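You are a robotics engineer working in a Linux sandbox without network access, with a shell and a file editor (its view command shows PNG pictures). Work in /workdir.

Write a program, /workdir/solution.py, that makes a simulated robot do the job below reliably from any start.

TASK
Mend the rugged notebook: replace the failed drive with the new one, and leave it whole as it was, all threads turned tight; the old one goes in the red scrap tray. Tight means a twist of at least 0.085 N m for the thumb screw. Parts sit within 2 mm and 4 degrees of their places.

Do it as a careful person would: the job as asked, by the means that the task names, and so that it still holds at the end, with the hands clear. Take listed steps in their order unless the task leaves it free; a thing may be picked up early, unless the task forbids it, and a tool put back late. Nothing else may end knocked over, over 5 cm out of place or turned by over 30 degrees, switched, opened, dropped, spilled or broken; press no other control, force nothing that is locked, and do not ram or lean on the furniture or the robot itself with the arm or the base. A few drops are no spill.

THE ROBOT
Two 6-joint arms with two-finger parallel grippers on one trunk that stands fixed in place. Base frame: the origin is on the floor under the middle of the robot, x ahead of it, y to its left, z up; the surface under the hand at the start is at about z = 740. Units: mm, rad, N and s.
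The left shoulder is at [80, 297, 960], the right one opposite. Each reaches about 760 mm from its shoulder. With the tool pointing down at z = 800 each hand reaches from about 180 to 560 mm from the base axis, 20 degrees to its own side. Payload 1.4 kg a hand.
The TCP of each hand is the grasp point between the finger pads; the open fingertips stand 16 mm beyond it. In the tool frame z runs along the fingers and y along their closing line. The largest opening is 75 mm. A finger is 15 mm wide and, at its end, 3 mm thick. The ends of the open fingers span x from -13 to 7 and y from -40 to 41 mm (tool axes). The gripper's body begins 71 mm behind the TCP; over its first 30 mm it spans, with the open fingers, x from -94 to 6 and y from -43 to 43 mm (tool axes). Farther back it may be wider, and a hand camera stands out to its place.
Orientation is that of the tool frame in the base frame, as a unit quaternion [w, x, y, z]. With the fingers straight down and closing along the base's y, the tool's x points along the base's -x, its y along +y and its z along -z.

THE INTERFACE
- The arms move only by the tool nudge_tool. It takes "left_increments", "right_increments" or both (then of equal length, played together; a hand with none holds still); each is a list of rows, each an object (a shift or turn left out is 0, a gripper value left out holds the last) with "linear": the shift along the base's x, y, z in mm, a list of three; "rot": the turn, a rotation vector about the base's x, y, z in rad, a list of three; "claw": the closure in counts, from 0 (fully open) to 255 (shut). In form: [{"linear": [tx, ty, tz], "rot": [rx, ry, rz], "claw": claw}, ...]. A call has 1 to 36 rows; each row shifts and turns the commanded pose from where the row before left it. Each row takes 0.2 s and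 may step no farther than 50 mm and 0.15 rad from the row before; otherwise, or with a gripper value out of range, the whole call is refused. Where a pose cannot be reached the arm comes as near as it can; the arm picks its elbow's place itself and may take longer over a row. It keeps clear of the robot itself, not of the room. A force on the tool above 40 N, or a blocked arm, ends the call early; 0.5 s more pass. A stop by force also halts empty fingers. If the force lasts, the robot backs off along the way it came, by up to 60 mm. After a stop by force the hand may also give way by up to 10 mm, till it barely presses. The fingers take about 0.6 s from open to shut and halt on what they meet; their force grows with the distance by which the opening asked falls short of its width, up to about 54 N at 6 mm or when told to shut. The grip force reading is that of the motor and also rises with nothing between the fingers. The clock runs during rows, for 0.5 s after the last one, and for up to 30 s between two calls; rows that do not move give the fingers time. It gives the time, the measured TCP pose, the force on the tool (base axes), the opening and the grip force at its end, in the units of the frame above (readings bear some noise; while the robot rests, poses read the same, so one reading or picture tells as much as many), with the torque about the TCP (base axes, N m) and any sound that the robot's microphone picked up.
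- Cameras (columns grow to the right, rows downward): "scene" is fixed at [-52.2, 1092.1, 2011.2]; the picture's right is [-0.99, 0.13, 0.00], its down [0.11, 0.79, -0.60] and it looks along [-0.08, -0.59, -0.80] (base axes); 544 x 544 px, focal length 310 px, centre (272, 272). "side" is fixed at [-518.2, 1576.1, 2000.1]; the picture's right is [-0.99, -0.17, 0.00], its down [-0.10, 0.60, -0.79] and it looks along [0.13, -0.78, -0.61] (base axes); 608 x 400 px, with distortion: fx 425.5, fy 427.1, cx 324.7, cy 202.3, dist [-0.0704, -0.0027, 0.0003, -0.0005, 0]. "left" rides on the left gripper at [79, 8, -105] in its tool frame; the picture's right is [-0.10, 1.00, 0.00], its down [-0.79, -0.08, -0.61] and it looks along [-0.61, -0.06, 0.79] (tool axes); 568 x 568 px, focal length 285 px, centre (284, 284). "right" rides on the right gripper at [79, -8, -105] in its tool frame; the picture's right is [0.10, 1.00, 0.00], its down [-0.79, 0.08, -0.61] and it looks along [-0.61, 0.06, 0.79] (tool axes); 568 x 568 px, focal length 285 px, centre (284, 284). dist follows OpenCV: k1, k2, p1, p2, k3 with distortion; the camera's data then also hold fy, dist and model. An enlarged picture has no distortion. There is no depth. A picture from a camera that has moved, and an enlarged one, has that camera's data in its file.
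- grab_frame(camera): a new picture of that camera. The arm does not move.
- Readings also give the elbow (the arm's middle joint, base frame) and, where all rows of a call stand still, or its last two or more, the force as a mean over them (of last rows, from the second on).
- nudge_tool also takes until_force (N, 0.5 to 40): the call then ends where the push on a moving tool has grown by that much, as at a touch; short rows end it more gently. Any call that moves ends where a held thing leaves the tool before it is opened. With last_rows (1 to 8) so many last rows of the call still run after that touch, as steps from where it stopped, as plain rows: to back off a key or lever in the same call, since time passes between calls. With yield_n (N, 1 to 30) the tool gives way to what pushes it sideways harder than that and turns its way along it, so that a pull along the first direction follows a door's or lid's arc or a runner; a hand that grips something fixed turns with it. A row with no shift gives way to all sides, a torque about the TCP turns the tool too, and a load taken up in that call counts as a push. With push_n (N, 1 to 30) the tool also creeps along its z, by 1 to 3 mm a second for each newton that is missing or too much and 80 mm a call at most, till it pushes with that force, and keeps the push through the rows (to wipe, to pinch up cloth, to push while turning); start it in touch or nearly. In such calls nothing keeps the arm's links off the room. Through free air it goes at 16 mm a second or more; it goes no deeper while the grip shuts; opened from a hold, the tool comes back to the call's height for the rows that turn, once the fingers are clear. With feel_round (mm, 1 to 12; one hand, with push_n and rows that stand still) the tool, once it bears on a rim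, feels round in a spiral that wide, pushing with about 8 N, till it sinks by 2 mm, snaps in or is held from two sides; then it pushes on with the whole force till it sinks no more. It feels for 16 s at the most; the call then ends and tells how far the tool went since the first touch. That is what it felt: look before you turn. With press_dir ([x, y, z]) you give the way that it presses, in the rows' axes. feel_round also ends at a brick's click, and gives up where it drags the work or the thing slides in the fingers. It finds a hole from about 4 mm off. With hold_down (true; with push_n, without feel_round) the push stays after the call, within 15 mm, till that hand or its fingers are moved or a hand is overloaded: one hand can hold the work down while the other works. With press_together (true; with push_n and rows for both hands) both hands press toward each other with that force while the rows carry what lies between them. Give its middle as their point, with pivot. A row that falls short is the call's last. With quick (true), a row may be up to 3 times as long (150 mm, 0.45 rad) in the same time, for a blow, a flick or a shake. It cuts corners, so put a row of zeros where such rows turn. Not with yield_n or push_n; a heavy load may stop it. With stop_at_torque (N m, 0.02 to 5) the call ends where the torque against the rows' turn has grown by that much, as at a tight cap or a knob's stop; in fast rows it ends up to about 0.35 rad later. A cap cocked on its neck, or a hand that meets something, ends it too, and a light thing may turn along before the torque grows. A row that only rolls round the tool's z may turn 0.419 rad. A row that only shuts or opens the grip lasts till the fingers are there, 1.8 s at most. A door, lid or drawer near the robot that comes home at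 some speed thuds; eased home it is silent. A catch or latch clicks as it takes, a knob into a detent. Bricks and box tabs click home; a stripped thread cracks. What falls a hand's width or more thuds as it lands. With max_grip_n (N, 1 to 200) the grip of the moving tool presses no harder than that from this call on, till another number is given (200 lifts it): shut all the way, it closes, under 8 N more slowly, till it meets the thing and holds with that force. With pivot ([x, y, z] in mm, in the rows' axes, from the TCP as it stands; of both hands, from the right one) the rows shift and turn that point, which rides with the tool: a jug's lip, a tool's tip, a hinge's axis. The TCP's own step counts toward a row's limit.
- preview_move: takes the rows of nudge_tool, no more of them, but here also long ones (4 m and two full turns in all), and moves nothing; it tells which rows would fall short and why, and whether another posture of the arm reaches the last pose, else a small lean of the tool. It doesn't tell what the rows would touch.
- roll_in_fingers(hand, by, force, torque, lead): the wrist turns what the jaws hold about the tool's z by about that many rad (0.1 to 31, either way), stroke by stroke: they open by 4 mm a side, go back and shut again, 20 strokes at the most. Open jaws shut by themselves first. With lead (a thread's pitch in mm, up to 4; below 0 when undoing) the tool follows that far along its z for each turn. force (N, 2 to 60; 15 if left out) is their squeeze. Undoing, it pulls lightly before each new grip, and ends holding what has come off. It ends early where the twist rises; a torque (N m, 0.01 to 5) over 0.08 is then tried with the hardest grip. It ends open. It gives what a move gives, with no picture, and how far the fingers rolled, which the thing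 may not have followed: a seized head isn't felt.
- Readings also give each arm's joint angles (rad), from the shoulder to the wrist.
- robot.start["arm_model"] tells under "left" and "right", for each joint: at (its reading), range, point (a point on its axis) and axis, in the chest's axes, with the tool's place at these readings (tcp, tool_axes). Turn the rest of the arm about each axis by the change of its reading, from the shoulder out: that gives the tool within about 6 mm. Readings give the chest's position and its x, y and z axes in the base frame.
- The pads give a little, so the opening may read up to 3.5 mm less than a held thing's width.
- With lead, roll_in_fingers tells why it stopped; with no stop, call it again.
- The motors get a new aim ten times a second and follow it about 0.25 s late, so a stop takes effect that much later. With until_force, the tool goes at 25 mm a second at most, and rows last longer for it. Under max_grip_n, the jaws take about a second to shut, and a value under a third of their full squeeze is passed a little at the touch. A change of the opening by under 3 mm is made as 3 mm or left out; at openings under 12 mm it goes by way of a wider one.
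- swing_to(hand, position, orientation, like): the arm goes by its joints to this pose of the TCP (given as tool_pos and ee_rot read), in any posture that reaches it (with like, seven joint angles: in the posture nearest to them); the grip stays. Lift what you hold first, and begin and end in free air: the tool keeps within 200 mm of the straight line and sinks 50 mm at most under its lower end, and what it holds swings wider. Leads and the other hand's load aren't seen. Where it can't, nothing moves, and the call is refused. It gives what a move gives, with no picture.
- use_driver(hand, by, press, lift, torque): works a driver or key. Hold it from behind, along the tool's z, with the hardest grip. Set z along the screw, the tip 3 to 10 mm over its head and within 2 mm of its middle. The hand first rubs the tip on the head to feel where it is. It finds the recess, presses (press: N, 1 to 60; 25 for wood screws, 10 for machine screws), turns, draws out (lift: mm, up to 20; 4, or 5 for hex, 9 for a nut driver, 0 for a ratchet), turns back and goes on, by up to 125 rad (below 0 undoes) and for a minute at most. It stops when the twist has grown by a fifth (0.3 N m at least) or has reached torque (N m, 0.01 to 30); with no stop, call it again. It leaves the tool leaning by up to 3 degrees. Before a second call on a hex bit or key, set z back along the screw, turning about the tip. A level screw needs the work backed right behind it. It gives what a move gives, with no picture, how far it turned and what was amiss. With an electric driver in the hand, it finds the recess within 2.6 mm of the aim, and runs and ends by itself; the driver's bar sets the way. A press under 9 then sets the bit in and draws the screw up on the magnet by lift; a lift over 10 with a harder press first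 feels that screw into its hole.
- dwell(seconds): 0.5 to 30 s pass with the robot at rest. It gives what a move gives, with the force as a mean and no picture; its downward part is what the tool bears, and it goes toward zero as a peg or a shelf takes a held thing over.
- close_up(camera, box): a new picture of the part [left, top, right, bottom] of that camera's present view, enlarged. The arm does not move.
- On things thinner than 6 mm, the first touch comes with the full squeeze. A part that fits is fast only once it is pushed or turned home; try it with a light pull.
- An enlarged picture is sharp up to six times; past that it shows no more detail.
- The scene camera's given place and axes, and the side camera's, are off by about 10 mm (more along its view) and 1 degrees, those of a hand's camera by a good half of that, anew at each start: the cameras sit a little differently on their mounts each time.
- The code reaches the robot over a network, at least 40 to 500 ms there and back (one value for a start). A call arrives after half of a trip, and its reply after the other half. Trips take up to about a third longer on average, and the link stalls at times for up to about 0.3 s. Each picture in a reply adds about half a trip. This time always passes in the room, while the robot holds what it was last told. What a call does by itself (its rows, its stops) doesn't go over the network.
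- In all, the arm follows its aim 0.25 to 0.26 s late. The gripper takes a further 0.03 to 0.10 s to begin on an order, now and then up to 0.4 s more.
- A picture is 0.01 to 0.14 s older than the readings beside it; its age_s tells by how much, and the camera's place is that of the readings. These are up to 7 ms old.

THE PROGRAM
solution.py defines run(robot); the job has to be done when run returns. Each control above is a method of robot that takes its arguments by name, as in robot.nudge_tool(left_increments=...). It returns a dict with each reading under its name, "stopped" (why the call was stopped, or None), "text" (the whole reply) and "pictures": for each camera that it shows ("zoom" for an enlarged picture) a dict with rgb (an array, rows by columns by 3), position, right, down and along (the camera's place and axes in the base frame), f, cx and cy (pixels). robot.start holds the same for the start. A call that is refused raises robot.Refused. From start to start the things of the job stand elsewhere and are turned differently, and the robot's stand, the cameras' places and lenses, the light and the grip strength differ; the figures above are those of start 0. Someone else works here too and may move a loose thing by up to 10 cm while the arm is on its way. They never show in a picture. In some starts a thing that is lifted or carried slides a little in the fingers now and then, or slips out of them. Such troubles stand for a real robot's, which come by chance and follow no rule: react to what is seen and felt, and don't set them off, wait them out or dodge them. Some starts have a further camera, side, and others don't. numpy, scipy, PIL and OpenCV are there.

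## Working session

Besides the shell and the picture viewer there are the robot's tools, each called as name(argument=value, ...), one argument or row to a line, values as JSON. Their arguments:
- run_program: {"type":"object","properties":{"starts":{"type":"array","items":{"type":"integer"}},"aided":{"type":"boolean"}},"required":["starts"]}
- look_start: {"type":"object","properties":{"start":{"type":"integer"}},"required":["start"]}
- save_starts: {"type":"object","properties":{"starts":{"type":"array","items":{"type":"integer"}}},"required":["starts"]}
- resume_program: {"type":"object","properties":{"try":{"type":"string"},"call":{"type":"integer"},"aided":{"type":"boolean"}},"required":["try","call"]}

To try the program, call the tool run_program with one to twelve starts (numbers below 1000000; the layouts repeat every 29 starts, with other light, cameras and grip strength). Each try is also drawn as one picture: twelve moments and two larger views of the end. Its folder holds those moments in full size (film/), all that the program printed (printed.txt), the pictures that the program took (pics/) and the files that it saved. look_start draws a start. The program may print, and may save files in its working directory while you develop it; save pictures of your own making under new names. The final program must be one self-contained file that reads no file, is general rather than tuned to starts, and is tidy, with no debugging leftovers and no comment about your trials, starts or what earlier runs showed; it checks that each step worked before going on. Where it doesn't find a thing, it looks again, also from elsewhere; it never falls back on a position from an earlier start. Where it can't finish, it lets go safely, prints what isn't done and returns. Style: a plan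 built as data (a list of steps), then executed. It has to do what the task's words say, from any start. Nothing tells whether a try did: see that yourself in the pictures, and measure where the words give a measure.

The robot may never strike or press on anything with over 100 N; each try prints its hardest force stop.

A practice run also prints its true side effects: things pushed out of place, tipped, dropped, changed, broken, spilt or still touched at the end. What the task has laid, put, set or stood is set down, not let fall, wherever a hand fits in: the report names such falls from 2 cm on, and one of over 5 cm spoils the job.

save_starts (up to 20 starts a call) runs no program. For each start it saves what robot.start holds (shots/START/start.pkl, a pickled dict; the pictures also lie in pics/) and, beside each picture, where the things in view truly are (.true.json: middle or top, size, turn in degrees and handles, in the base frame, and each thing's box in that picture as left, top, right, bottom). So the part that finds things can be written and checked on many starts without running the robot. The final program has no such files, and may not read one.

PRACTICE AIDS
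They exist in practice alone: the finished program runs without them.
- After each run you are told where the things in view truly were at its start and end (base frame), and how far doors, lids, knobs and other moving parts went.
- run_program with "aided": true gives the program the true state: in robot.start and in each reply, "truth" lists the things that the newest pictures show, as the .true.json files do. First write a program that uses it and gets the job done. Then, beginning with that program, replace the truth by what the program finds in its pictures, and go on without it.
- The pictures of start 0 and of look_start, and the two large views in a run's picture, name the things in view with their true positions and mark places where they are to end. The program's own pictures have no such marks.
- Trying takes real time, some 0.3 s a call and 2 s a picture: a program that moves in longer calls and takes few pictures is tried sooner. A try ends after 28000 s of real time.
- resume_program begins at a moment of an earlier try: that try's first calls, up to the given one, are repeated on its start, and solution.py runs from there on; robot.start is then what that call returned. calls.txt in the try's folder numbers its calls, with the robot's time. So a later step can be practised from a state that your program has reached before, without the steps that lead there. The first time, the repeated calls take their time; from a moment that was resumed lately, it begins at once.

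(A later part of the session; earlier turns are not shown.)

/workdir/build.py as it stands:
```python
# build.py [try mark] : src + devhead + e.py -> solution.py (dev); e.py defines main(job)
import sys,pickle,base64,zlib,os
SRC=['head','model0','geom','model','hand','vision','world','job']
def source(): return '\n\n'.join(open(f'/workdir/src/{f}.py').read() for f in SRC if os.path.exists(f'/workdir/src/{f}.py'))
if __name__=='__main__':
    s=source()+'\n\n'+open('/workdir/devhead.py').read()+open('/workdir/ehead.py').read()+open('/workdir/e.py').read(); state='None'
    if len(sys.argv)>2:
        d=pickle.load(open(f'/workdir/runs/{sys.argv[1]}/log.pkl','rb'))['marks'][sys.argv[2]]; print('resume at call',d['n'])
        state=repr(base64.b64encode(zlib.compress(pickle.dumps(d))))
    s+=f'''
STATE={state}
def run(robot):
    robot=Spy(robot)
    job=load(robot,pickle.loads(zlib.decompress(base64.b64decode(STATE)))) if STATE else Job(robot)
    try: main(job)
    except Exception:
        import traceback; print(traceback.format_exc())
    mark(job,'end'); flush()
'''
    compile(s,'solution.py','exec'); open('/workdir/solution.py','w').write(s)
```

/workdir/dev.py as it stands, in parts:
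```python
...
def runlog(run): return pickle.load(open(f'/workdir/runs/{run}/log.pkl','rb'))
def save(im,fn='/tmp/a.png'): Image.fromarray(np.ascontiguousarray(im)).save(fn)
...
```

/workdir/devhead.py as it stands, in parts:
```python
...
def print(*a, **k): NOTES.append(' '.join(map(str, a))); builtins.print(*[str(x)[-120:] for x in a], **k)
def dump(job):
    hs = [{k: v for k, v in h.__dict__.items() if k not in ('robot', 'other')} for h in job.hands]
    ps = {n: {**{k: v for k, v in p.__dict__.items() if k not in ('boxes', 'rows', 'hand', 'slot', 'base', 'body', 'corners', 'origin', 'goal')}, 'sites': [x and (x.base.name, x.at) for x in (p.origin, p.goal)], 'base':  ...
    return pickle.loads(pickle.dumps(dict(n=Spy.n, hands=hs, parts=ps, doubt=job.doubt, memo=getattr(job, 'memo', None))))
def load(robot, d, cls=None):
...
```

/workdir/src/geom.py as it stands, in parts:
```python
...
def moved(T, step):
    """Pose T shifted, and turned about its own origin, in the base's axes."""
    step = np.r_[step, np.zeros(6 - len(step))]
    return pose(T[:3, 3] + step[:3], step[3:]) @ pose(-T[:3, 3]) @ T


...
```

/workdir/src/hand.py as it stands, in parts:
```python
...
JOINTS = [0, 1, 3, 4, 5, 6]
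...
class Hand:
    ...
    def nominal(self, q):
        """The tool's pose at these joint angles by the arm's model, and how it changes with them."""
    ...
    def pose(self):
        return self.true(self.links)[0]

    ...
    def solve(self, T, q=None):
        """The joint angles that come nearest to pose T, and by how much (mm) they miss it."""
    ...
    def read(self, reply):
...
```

```bash
cd /workdir && cat > fr.py <<'E'
exec(open("/workdir/dev.py").read())
# lag of each joint against its commanded angle, for calls that end in free air
def data(run):
    L=runlog(run); job=load(None,L['marks']['0']); H=job.left; H.error=np.zeros(15)
    st=pickle.load(open(f"/workdir/shots/{int(run.split('start')[1])%29}/start.pkl",'rb'))
    free={s[0] for s in L['short'] if s[1]=='left'}; rows=[]; aim=None; q=None; way=np.zeros(6)
    for n,k,kw,r in L['log']:
        if k!='nudge_tool': continue
        if r['stopped'] or 'out of reach' in r['text']: break
        if 'left_increments' not in kw: continue
        if aim is None:
            w,x,y,z=st['left_ee_rot']; aim=pose(st['left_tool_pos'],Rotation.from_quat([x,y,z,w]).as_rotvec()); q=np.array(st['left_joint angles'])[JOINTS]
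        qs=[q]
        for row in kw['left_increments']:
            aim=moved(aim,np.r_[row.get('linear',[0,0,0]),row.get('rot',[0,0,0])]); 
            if np.any(row.get('linear',0)): q=H.solve(aim,q)[0]; qs.append(q)
        before=H.motors.copy(); H.read(r); d=H.motors-before
        qs=np.array(qs); 
        if n in free and len(qs)>1:
            # direction: sign of the last sizeable run of the command
            way=np.zeros(6); 
            for j in range(6):
                lag=q[j]-H.motors[j]; far=np.flatnonzero(np.abs(qs[:,j]-q[j])>0.045)
                if len(far) and np.all(np.sign(q[j]-qs[far[-1],j])*np.diff(qs[far[-1]:,j])>-0.002): way[j]=np.sign(q[j]-qs[far[-1],j])
            rows.append((n,q.copy(),H.motors.copy(),way,H.nominal(H.motors),r['left_opening'],np.abs(qs[-1]-qs[max(len(qs)-4,0)])))
    return rows
if __name__=='__main__':
    D={r:data(r) for r in sys.argv[1:]}; pickle.dump(D,open('/tmp/fr.pkl','wb')); print({r:len(v) for r,v in D.items()})
E
python fr.py 034_start5 038_start0 038_start9 038_start13 039_start4 039_start0 037_start0 038_start5
cat > /tmp/p.py <<'E'
import pickle,numpy as np,cv2
from PIL import Image
D=pickle.load(open('/tmp/fr.pkl','rb')); W,Hh=420,200; ims=[]
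for run,rows in list(D.items())[:6]:
    line=[]
    for j in range(4):
        im=np.full((Hh,W,3),255,np.uint8); cv2.line(im,(0,100),(W,100),(0,0,0)); cv2.putText(im,f'{run} j{j}',(2,12),0,.4,(0,0,0))
        for g in (-20,-10,10,20,30): cv2.line(im,(0,100-g*3),(W,100-g*3),(220,220,220))
        for n,q,m,way,(T,J),op,v in rows:
            if way[j]: cv2.circle(im,(int(abs(J[2,max(j,1)])*.6)+10,int(100-(q[j]-m[j])*3e3)),2,(255,0,0) if way[j]>0 else (0,0,255),-1)
        cv2.rectangle(im,(0,0),(W-1,Hh-1),(0,0,0)); line.append(im)
    ims.append(np.hstack(line))
Image.fromarray(np.vstack(ims)).save('/tmp/a.png')
E
python /tmp/p.py
```

```text
{'034_start5': 247, '038_start0': 273, '038_start9': 149, '038_start13': 129, '039_start4': 205, '039_start0': 141, '037_start0': 197, '038_start5': 141}
```

View /tmp/a.png

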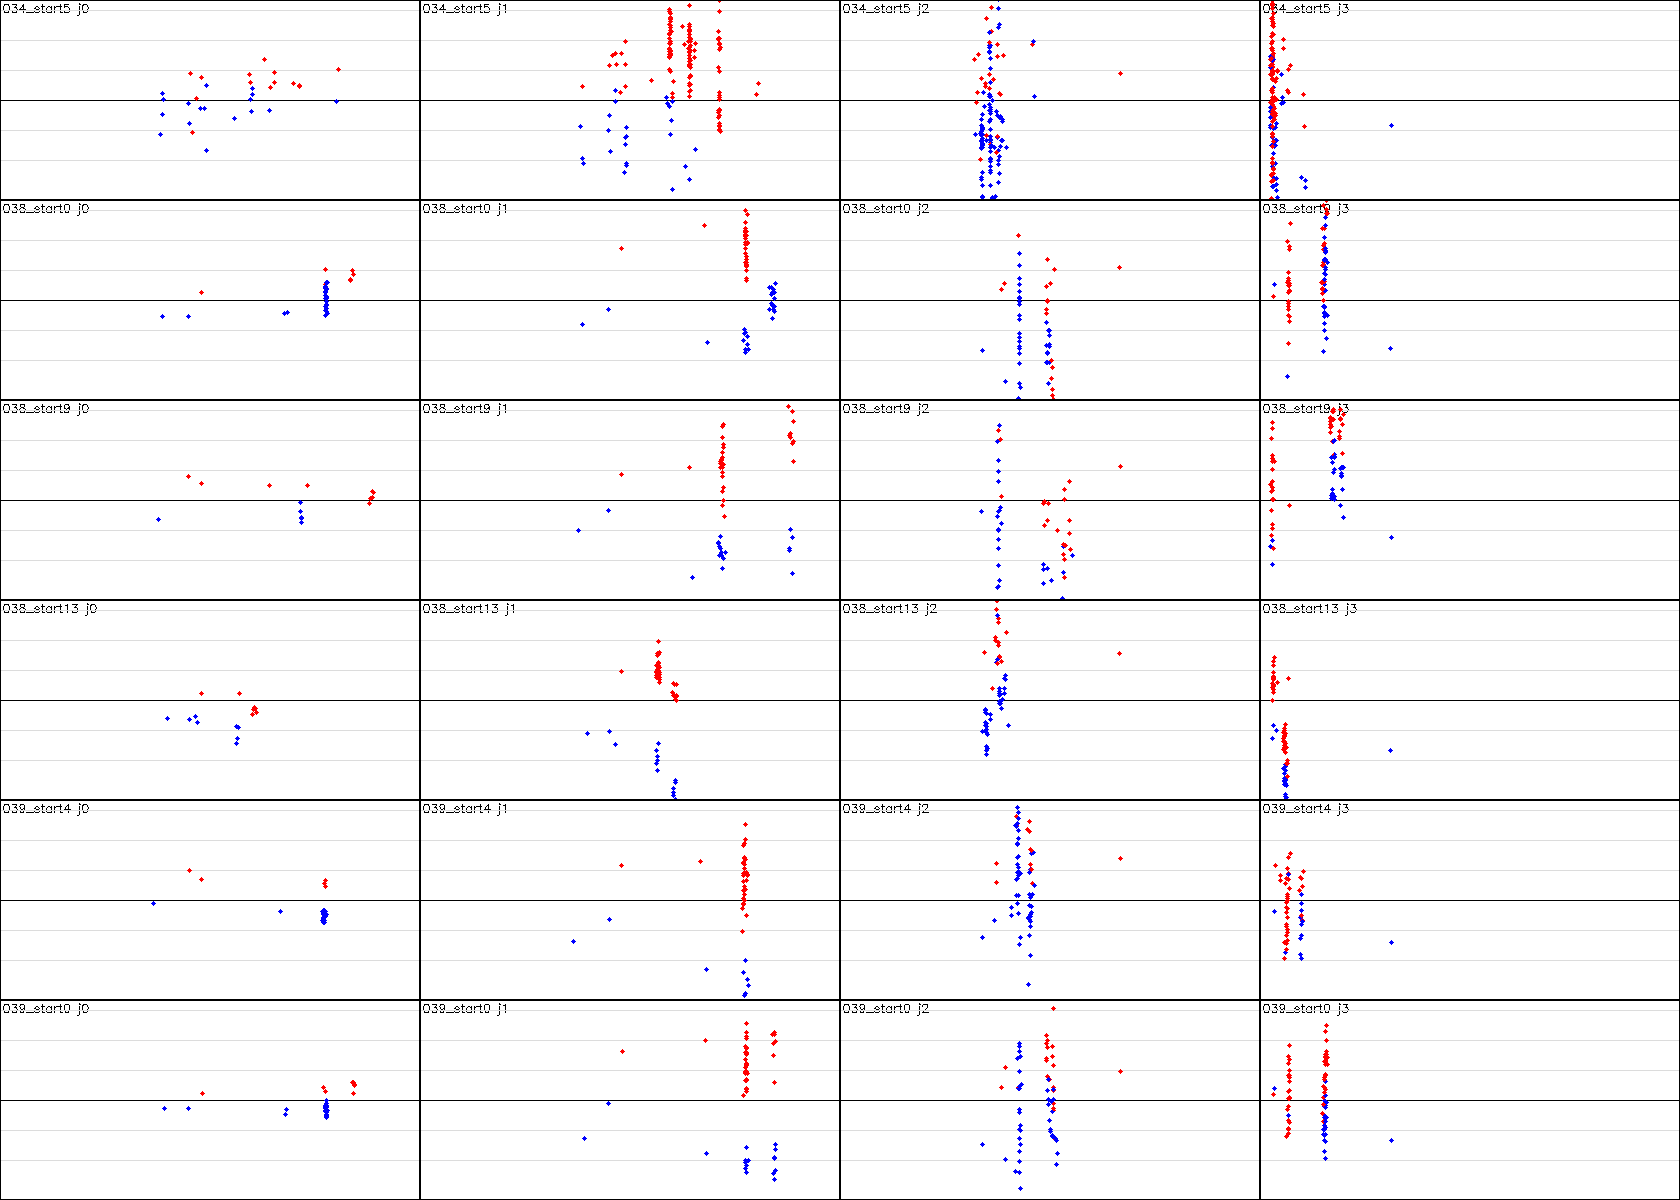

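```bash
cd /workdir && cat > /tmp/p.py <<'E'
import pickle,numpy as np,cv2
from PIL import Image
D=pickle.load(open('/tmp/fr.pkl','rb')); W,Hh=280,220; ims=[]
FR=np.array([5,15,8,6,6,7])*1e-3
for run,rows in list(D.items())[:5]:
    line=[]
    for j in range(6):
        im=np.full((Hh,W,3),255,np.uint8); cv2.line(im,(0,110),(W,110),(0,0,0)); cv2.putText(im,f'{run} {"xyzXYZ"[j]}',(2,12),0,.4,(0,0,0))
        for g in (-10,-5,5,10): cv2.line(im,(0,110-g*8),(W,110-g*8),(220,220,220))
        for n,q,m,way,(T,J),op,v in rows:
            lag=q-m
            e=J@(lag-way*FR)*([1,1,1,200,200,200])
            if (way!=0).sum()>=4: cv2.circle(im,(int(n*.48),int(110-e[j]*8)),2,(255,0,0) if way[1]>0 else (0,0,255),-1)
        cv2.rectangle(im,(0,0),(W-1,Hh-1),(0,0,0)); line.append(im)
    ims.append(np.hstack(line))
Image.fromarray(np.vstack(ims)).save('/tmp/a.png')
E
python /tmp/p.py; cat lagrep.py | head -30
```

```text
exec(open("dev.py").read())
L=runlog(sys.argv[1]); job=load(None,runlog(sys.argv[2])['marks'][sys.argv[3]]); h=job.hands[0]; aim=h.aim; h.error[:]=0; q0=h.motors; c0=h.solve(aim,q0)[0]
np.set_printoptions(precision=1); print(h.lag*1e3); h.limits=h.limits+[-.2,.2]
for n,k,kw,r in L['log']:
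    if k!='nudge_tool': continue
    for row in kw['left_increments']: aim=moved(aim,np.r_[row['linear'],row.get('rot',[0,0,0])])
    h.read(r); c=h.solve(aim,h.motors)[0]
    if int(sys.argv[4])<=n<=int(sys.argv[5]): print(n,len(kw['left_increments']),'q',np.round(h.motors,2).tolist(),'lag',(c-h.motors)*1e3,h.force,r['left_torque'],h.opening)
```

View /tmp/a.png

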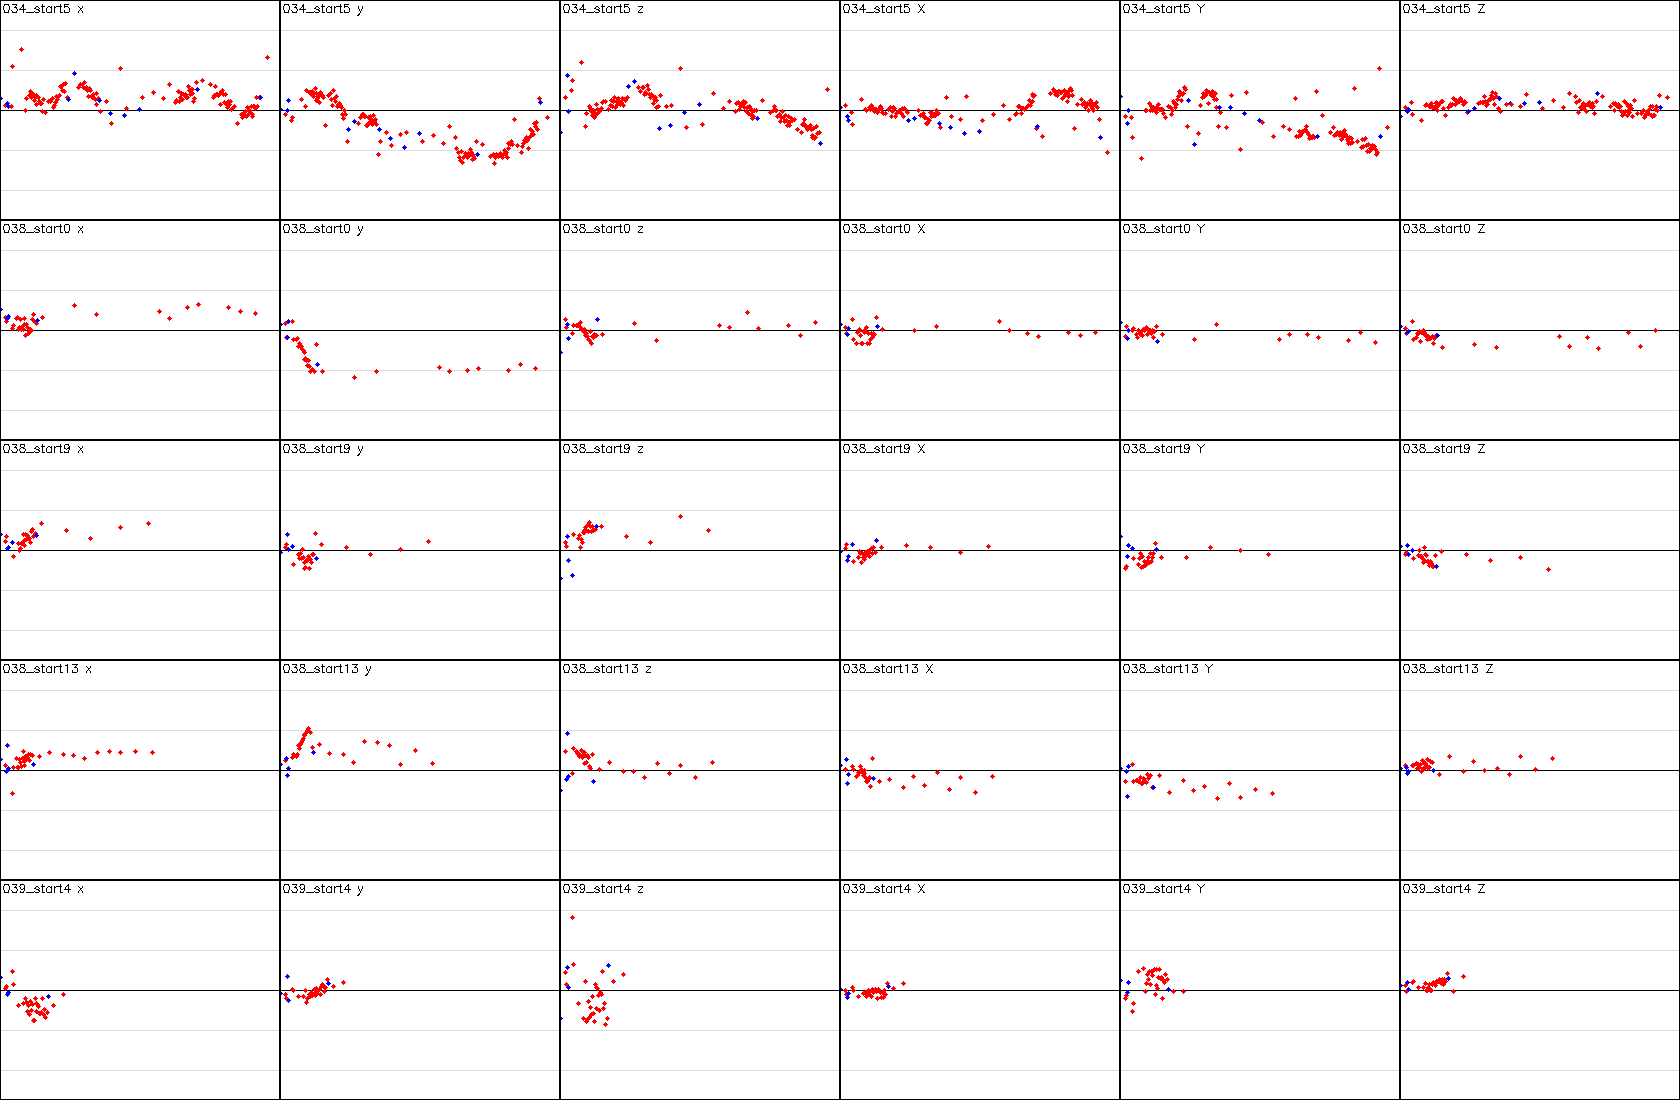

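```bash
cd /workdir && wc -l src/*.py && cat src/head.py src/geom.py && cat build.py
```

```text
   56 src/geom.py
  245 src/hand.py
   12 src/head.py
  514 src/job.py
   97 src/model.py
  231 src/vision.py
  252 src/world.py
 1407 total
from collections import namedtuple
from functools import cached_property
from itertools import product, takewhile

import cv2
import numpy as np
from numpy.linalg import inv, norm
from scipy import fft
from scipy.linalg import block_diag
from scipy.ndimage import map_coordinates
from scipy.optimize import least_squares
from scipy.spatial.transform import Rotation
# ---------------------------------------------------------------- poses (4 x 4 matrices; mm and rad)

def pose(position=(0, 0, 0), turn=(0, 0, 0)):
    T = np.eye(4)
    T[:3, :3] = cv2.Rodrigues(np.array(turn, float))[0]
    T[:3, 3] = position
    return T


def placed(x, y, z, yaw=0.0):
    return pose((x, y, z), (0, 0, yaw))


def yaw_of(T):
    return np.arctan2(T[1, 0] - T[0, 1], T[0, 0] + T[1, 1])


def apply(T, points):
    return np.asarray(points, float) @ T[:3, :3].T + T[:3, 3]


def gap(A, B):
    """The shift and the turn, in the base's axes, that lead from pose B to pose A."""
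    return np.r_[A[:3, 3] - B[:3, 3], Rotation.from_matrix(A[:3, :3] @ B[:3, :3].T).as_rotvec()]


def moved(T, step):
    """Pose T shifted, and turned about its own origin, in the base's axes."""
    step = np.r_[step, np.zeros(6 - len(step))]
    return pose(T[:3, 3] + step[:3], step[3:]) @ pose(-T[:3, 3]) @ T


def raised(T, height):
    return moved(T, (0, 0, height))


def stepped(T, step):
    """Pose T shifted and turned in its own axes."""
    return T @ pose(step[:3], step[3:])


def pointing(position, yaw, tilt):
    """A tool pose: fingers down, then tilted about their closing line away from the camera, then turned by yaw."""
    return placed(*position, yaw) @ pose(turn=(0, np.pi - tilt, 0))


def eased(count):
    """Shares of a way, one for each row, that begin and end gently."""
    t = np.arange(1, count + 1) / count
    return t * t * (3 - 2 * t)


def carried(T):
    """The step, in its own axes, of a frame that rides at pose T on another, for each step of that other."""
    back = T[:3, :3].T
    return np.block([[back, -back @ np.cross(np.eye(3), T[:3, 3])], [0 * back, back]])
# build.py [try mark] : src + devhead + e.py -> solution.py (dev); e.py defines main(job)
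import sys,pickle,base64,zlib,os
SRC=['head','model0','geom','model','hand','vision','world','job']
def source(): return '\n\n'.join(open(f'/workdir/src/{f}.py').read() for f in SRC if os.path.exists(f'/workdir/src/{f}.py'))
if __name__=='__main__':
    s=source()+'\n\n'+open('/workdir/devhead.py').read()+open('/workdir/ehead.py').read()+open('/workdir/e.py').read(); state='None'
    if len(sys.argv)>2:
        d=pickle.load(open(f'/workdir/runs/{sys.argv[1]}/log.pkl','rb'))['marks'][sys.argv[2]]; print('resume at call',d['n'])
        state=repr(base64.b64encode(zlib.compress(pickle.dumps(d))))
    s+=f'''
STATE={state}
def run(robot):
    robot=Spy(robot)
    job=load(robot,pickle.loads(zlib.decompress(base64.b64decode(STATE)))) if STATE else Job(robot)
    try: main(job)
    except Exception:
        import traceback; print(traceback.format_exc())
    mark(job,'end'); flush()
'''
    compile(s,'solution.py','exec'); open('/workdir/solution.py','w').write(s)
```

```bash
cd /workdir && cat src/hand.py
```

```text
# ---------------------------------------------------------------- an arm with soft joints, and where its tool truly is

JOINTS = [0, 1, 3, 4, 5, 6]
STIFFNESS = np.array([80e3, 80e3, 80e3, 10e3, 10e3, 10e3])      # N mm a rad
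FRICTION = np.array([5.5, 13, 11, 7, 5, 7]) * 1e-3              # rad by which a joint trails its aim
TREMOR = np.repeat([0.7, 0.0025], 3)                            # by how much the tool lands elsewhere each time
BACKLASH = np.array([2.9, 0.4, 0.4, 0.4, 1.0, 1.0]) * 1e-3      # rad by which a link trails its motor
COARSE = np.array([True, True, True, False, False, False])      # joints that can't make fine steps
ERROR_SPREAD = np.r_[5, 5, 5, np.full(6, 0.02), np.full(3, 3.0), 0.03, 0.03, 0.05]
ERROR_DRIFT = np.r_[np.full(3, 0.3), np.full(6, 0.001), np.full(3, 0.3), np.full(3, 0.002)]
OPEN = 75.0
TRUNK = 186.0, 862.0        # the hand has to stay so far ahead, or else so high, to be clear of the robot's body
HULL = np.array([*product((6, -94), (43, -43), (-71, -101)), *product((66, 92), (20, -20), (-92, -118))])


class Trouble(Exception):
    """A step can't be done."""


def require(fact, complaint):
    if not fact:
        raise Trouble(complaint)


class Hand:
    """One arm. Its poses are the true ones, which an error model, fed by the pictures, gets from the readings."""

    def __init__(self, robot, name):
        start, model = robot.start, robot.start["arm_model"][name]
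        chest = np.array(start["chest position"])
        self.robot, self.name, self.side = robot, name, 1 if name == "left" else -1
        self.zero, self.limits = np.array(model["at"])[JOINTS], np.array(model["range"])[JOINTS]
        self.limits = np.clip(self.limits + [0.03, -0.03], [[-9], [-9], [0.48], [-9], [-9], [-9]], 9)
        self.points, axes = np.array(model["point"])[JOINTS] + chest, np.array(model["axis"])[JOINTS]
        self.axes = axes / norm(axes, axis=1, keepdims=True)
        self.home = pose(model["tcp"] + chest, Rotation.from_matrix(np.array(model["tool_axes"]).T).as_rotvec())
        self.error, self.wander = np.zeros(15), ERROR_SPREAD ** 2
        self.friction, self.weight = FRICTION, 0.0
        self.lag_doubt = np.diag(np.r_[8 * TREMOR, 0.3 * FRICTION, 0] ** 2)     # of the aim, the friction and the weight
        self.play, self.other, self.heard = np.zeros(6), None, ""
        self.motors = np.array(start[name + "_joint angles"])[JOINTS]
        self.read(start)
        self.aim = self.read_pose
        self.mount = inv(self.read_pose) @ camera_pose(start["pictures"][name])

    # -- kinematics

    def nominal(self, q):
        """The tool's pose at these joint angles by the arm's model, and how it changes with them."""
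        T, axes, points = np.eye(4), np.empty((6, 3)), np.empty((6, 3))
        for k, angle in enumerate(q - self.zero):
            axes[k], points[k] = T[:3, :3] @ self.axes[k], apply(T, self.points[k])
            joint = pose(turn=self.axes[k] * angle)
            joint[:3, 3] = self.points[k] - joint[:3, :3] @ self.points[k]
            T = T @ joint
        T = T @ self.home
        return T, np.r_[np.cross(axes, T[:3, 3] - points).T, axes.T]

    def true(self, q):
        T, J = self.nominal(q + self.error[3:9])
        return stepped(pose(self.error[:3]) @ T, self.error[9:]), J

    @property
    def links(self):
        return self.motors + self.play

    @property
    def pose(self):
        return self.true(self.links)[0]

    def bearing(self, T):
        return np.arctan2(*(T[1::-1, 3] - self.points[0, 1::-1]))

    def solve(self, T, q=None):
        """The joint angles that come nearest to pose T, and by how much (mm) they miss it."""
        if q is None:
            bearing = self.bearing(T)
            roll = (np.arctan2(-T[0, 1], T[1, 1]) - bearing + np.pi) % (2 * np.pi) - np.pi
            q = np.array([-bearing, 0.6, 1.5, 0.6, np.pi / 2, roll])
        weights = np.array([1, 1, 1, 200, 200, 200])
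        for _ in range(40):
            now, J = self.true(q)
            miss, J = gap(T, now) * weights, J * weights[:, None]
            free = np.ones(6, bool)
            for _ in range(2):
                step = np.linalg.solve((J * free).T @ (J * free) + 25 * np.eye(6), (J * free).T @ miss)
                free &= np.clip(q + step, *self.limits.T) != q
            before, q = q, np.clip(q + step * min(1, 0.3 / (np.abs(step).max() + 1e-12)), *self.limits.T)
            if np.abs(q - before).max() < 3e-5:
                break
        return q, norm(miss)

    def sway(self):
        """How the tool's pose, in its own axes, follows the error."""
        T, J = self.true(self.links)
        return np.hstack([np.kron(np.eye(2), T[:3, :3].T) @ np.hstack([np.eye(6, 3), J]), np.eye(6)])

    # -- moving

    def read(self, reply):
        w, x, y, z = reply[self.name + "_ee_rot"]
        self.read_pose = pose(reply[self.name + "_tool_pos"], Rotation.from_quat([x, y, z, w]).as_rotvec())
        q = np.array(reply[self.name + "_joint angles"])[JOINTS]
        T, J = self.nominal(q)
        q = q + J[:3].T @ np.linalg.solve(J[:3] @ J[:3].T + 1e4 * np.eye(3), gap(self.read_pose, T)[:3])
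        travel = q - self.motors
        self.motors, self.play = q, np.clip(self.play - travel, -BACKLASH, BACKLASH)
        self.wander = self.wander + ERROR_DRIFT ** 2 * min(0.05 + 2 * np.abs(travel).max(), 1)
        spread = FRICTION ** 2 * min(np.abs(travel[:3]).max(), 1)
        self.lag_doubt[:12, :12] += block_diag(np.diag(0.3 * TREMOR) ** 2 + 0.03 * J * spread @ J.T, np.diag(0.005 * spread))
        self.opening = reply[self.name + "_opening"]
        self.force = np.array(reply.get(self.name + "_mean force", reply[self.name + "_contact_force"]))
        self.torque = np.array(reply[self.name + "_torque"])

    def drive(self, path, pushes=None, opening=None, still=0, **options):
        """Sets the jaws, then plays joint angles, one set a row, led by what friction and the downward pushes take."""
        rows, aims, way, last = [], [self.aim], np.zeros(6), self.links
        if opening is not None:
            rows, aims = [{"claw": int(np.clip(255 * (1 - opening / OPEN), 0, 255))}] * 2, aims * 3
        for k, q in enumerate(path):
            moving = np.abs(q - last) > 1e-3
            way, last = np.where(moving, np.sign(q - last), way), np.where(moving, q, last)
            motors = q + np.where(way, way * BACKLASH, -self.play)
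            push = np.broadcast_to(0 if pushes is None else pushes, len(path))[k] - self.weight
            lead = way * self.friction - push * self.nominal(q)[1][2] / STIFFNESS
            step = gap(self.nominal(motors + lead)[0], aims[-1])
            count = int(max(norm(step[:3]) / 48, norm(step[3:]) / 0.145) / (3 if options.get("quick") else 1)) + 1
            rows += [{"linear": list(step[:3] / count), "rot": list(step[3:] / count)}] * count
            aims += [moved(aims[-1], step * (n + 1) / count) for n in range(count)]
        rows += [{"linear": [0, 0, 0]}] * still
        aims += aims[-1:] * still
        for first in range(0, len(rows), 36):
            reply = self.robot.nudge_tool(**{self.name + "_increments": rows[first:first + 36]}, **options)
            self.read(reply)
            self.aim, self.heard = aims[first:first + 37][-1], self.heard + reply.get("heard", "")
            if reply["stopped"] or "hand out of reach" in reply["text"]:
                for hand in (self, self.other):
                    hand.read(reply)
                    hand.aim = hand.read_pose
                    hand.lag_doubt[:6, :6] += np.diag(10 * TREMOR) ** 2
                raise Trouble(reply["stopped"] or f"the {self.name} hand has fallen short")
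        if pushes is None and way.any():
            self.adapt(motors - self.motors, way)

    def adapt(self, shortfall, way):
        """Learns from a move through free air where the arm's aim is, and how friction and weight make it trail that."""
        J, moving = self.nominal(self.motors)[1], way != 0
        slopes, shortfall = np.c_[-inv(J), np.diag(way), J[2] / STIFFNESS][moving], shortfall[moving]
        spread = slopes @ self.lag_doubt @ slopes.T + slopes[:, :6] * TREMOR ** 2 @ slopes[:, :6].T
        spread += np.diag(0.15 * FRICTION[moving]) ** 2
        SHORT.append((Spy.n, self.name, shortfall @ inv(spread) @ shortfall, way, J[:, moving] @ shortfall, self.friction, self.weight))
        if shortfall @ inv(spread) @ shortfall > 80:
            note("blocked", shortfall * 1e3)
            self.lag_doubt[:6, :6] += np.diag(8 * TREMOR) ** 2
            return
        gain = self.lag_doubt @ slopes.T @ inv(spread)
        step, self.lag_doubt = gain @ shortfall, self.lag_doubt - gain @ spread @ gain.T
        self.aim, self.weight = moved(self.aim, step[:6]), self.weight + step[12]
        self.friction = np.clip(self.friction + step[6:12], 0.5 * FRICTION, 2 * FRICTION)

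    def track(self, poses):
        path = [self.links]
        for T in poses:
            path.append(self.solve(T, path[-1])[0])
        return path[1:]

    def line(self, T, speed, start=None):
        """Joint angles along the straight way to pose T, at about this speed (mm a second)."""
        start = self.pose if start is None else start
        step = gap(T, start)
        count = int(np.ceil(max(norm(step[:3]), 250 * norm(step[3:])) / (0.2 * speed))) + 1
        return self.track(moved(start, step * share) for share in eased(count))

    def travel(self, *poses, speed=120, opening=None):
        """Goes through free air from pose to pose: straight with the TCP, and turning the way that the wrist can."""
        path = [self.links]
        for T in poses:
            begin, (end, miss) = path[-1], self.solve(T)
            require(miss < 8, f"the {self.name} hand doesn't reach that far")
            start, goal = self.true(begin)[0][:3, 3], T[:3, 3]
            for share in eased(int(max(norm(goal - start), 200 * np.abs(end - begin).max()) / (0.2 * speed)) + 3):
                q = begin + share * (end - begin)
                between = self.true(q)[0]
                between[:3, 3] = start + share * (goal - start)
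                between[0, 3] += max(intrusion(between), 0)
                path.append(self.solve(between, q)[0])
        self.drive(path[1:], opening=opening, still=2)

    def settle(self, T, within=0.7, span=30.0, point=(0, 0, 0), way=(0, 0, 1), tries=8):
        """Corrects in free air till a point of the tool, and a level thing of this span round it, are in line with pose T."""
        weights = block_diag(np.eye(3) - 0.75 * np.outer(way, way) / np.dot(way, way), 0.15 * span + 10, 0.15 * span + 10, span)
        for attempt in range(tries + 1):
            now, J = self.true(self.links)
            miss = weights @ gap(T @ pose(point), now @ pose(point))
            if norm(miss) < within or attempt == tries:
                return norm(miss)
            J[:3] += np.cross(J[3:].T, now[:3, :3] @ point).T
            J = weights @ J
            step = np.linalg.solve(J.T @ J + np.diag(np.where(COARSE, 1e9, 400)), J.T @ miss)
            if norm(miss - J @ step) > 0.7 * within:
                step = np.linalg.solve(J.T @ J + 400 * np.eye(6), J.T @ miss)
            self.drive([self.links + step], still=2)

    def sweep(self, point):
        """How a point of the tool moves for each rad of the shoulder."""
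        T, J = self.true(self.links)
        return J[:3, 1] + np.cross(J[3:, 1], T[:3, :3] @ point)

    def dip(self, depth, point):
        """Lowers a point of the tool by the shoulder alone, so that the other joints add no error to its course."""
        turn = -depth / self.sweep(point)[2] * np.eye(6)[1]
        self.drive([self.links + share * turn for share in eased(4)], 0, still=2)

    def press(self, T, force, speed=20, opening=None, start=0):
        """Goes straight to pose T, where it is to meet something, and bears down on that: from one force to another."""
        path = self.line(T, speed, max(self.pose, raised(T, 2), key=lambda begin: begin[2, 3]))
        forces = np.linspace(start, force, int(abs(force - start) / 3) + 2)[1:]
        self.drive(path + path[-1:] * len(forces), [start] * len(path) + list(forces), opening, still=2)

    def expect_load(self, doubt):
        """Forgets the weight that the hand has borne, and allows for one of about so many N."""
        self.weight, self.lag_doubt = 0.0, block_diag(self.lag_doubt[:12, :12], doubt ** 2)

    def jaws(self, opening, grip=200):
        """Sets the jaws; eases off first, or their jolt would let the arm slip on."""
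        self.drive([self.links], 0)
        self.drive([], opening=opening, still=1, max_grip_n=grip)

    def reaches(self, T):
        """Whether pose T is in reach with some to spare, and the hand and its camera are clear of the trunk there."""
        if intrusion(T) > 0:
            return False
        q, miss = self.solve(T)
        return miss < 0.3 and q[2] > 0.58


def intrusion(T):
    """By how many mm a hand at pose T is too near to the robot's body."""
    x, _, z = apply(T, HULL).T
    return (TRUNK[0] - x - np.clip(4 * (z - TRUNK[1]), 0, 70)).max()


def camera_pose(picture):
    axes = np.array([picture["right"], picture["down"], picture["along"]]).T
    return pose(picture["position"], Rotation.from_matrix(axes).as_rotvec())
```

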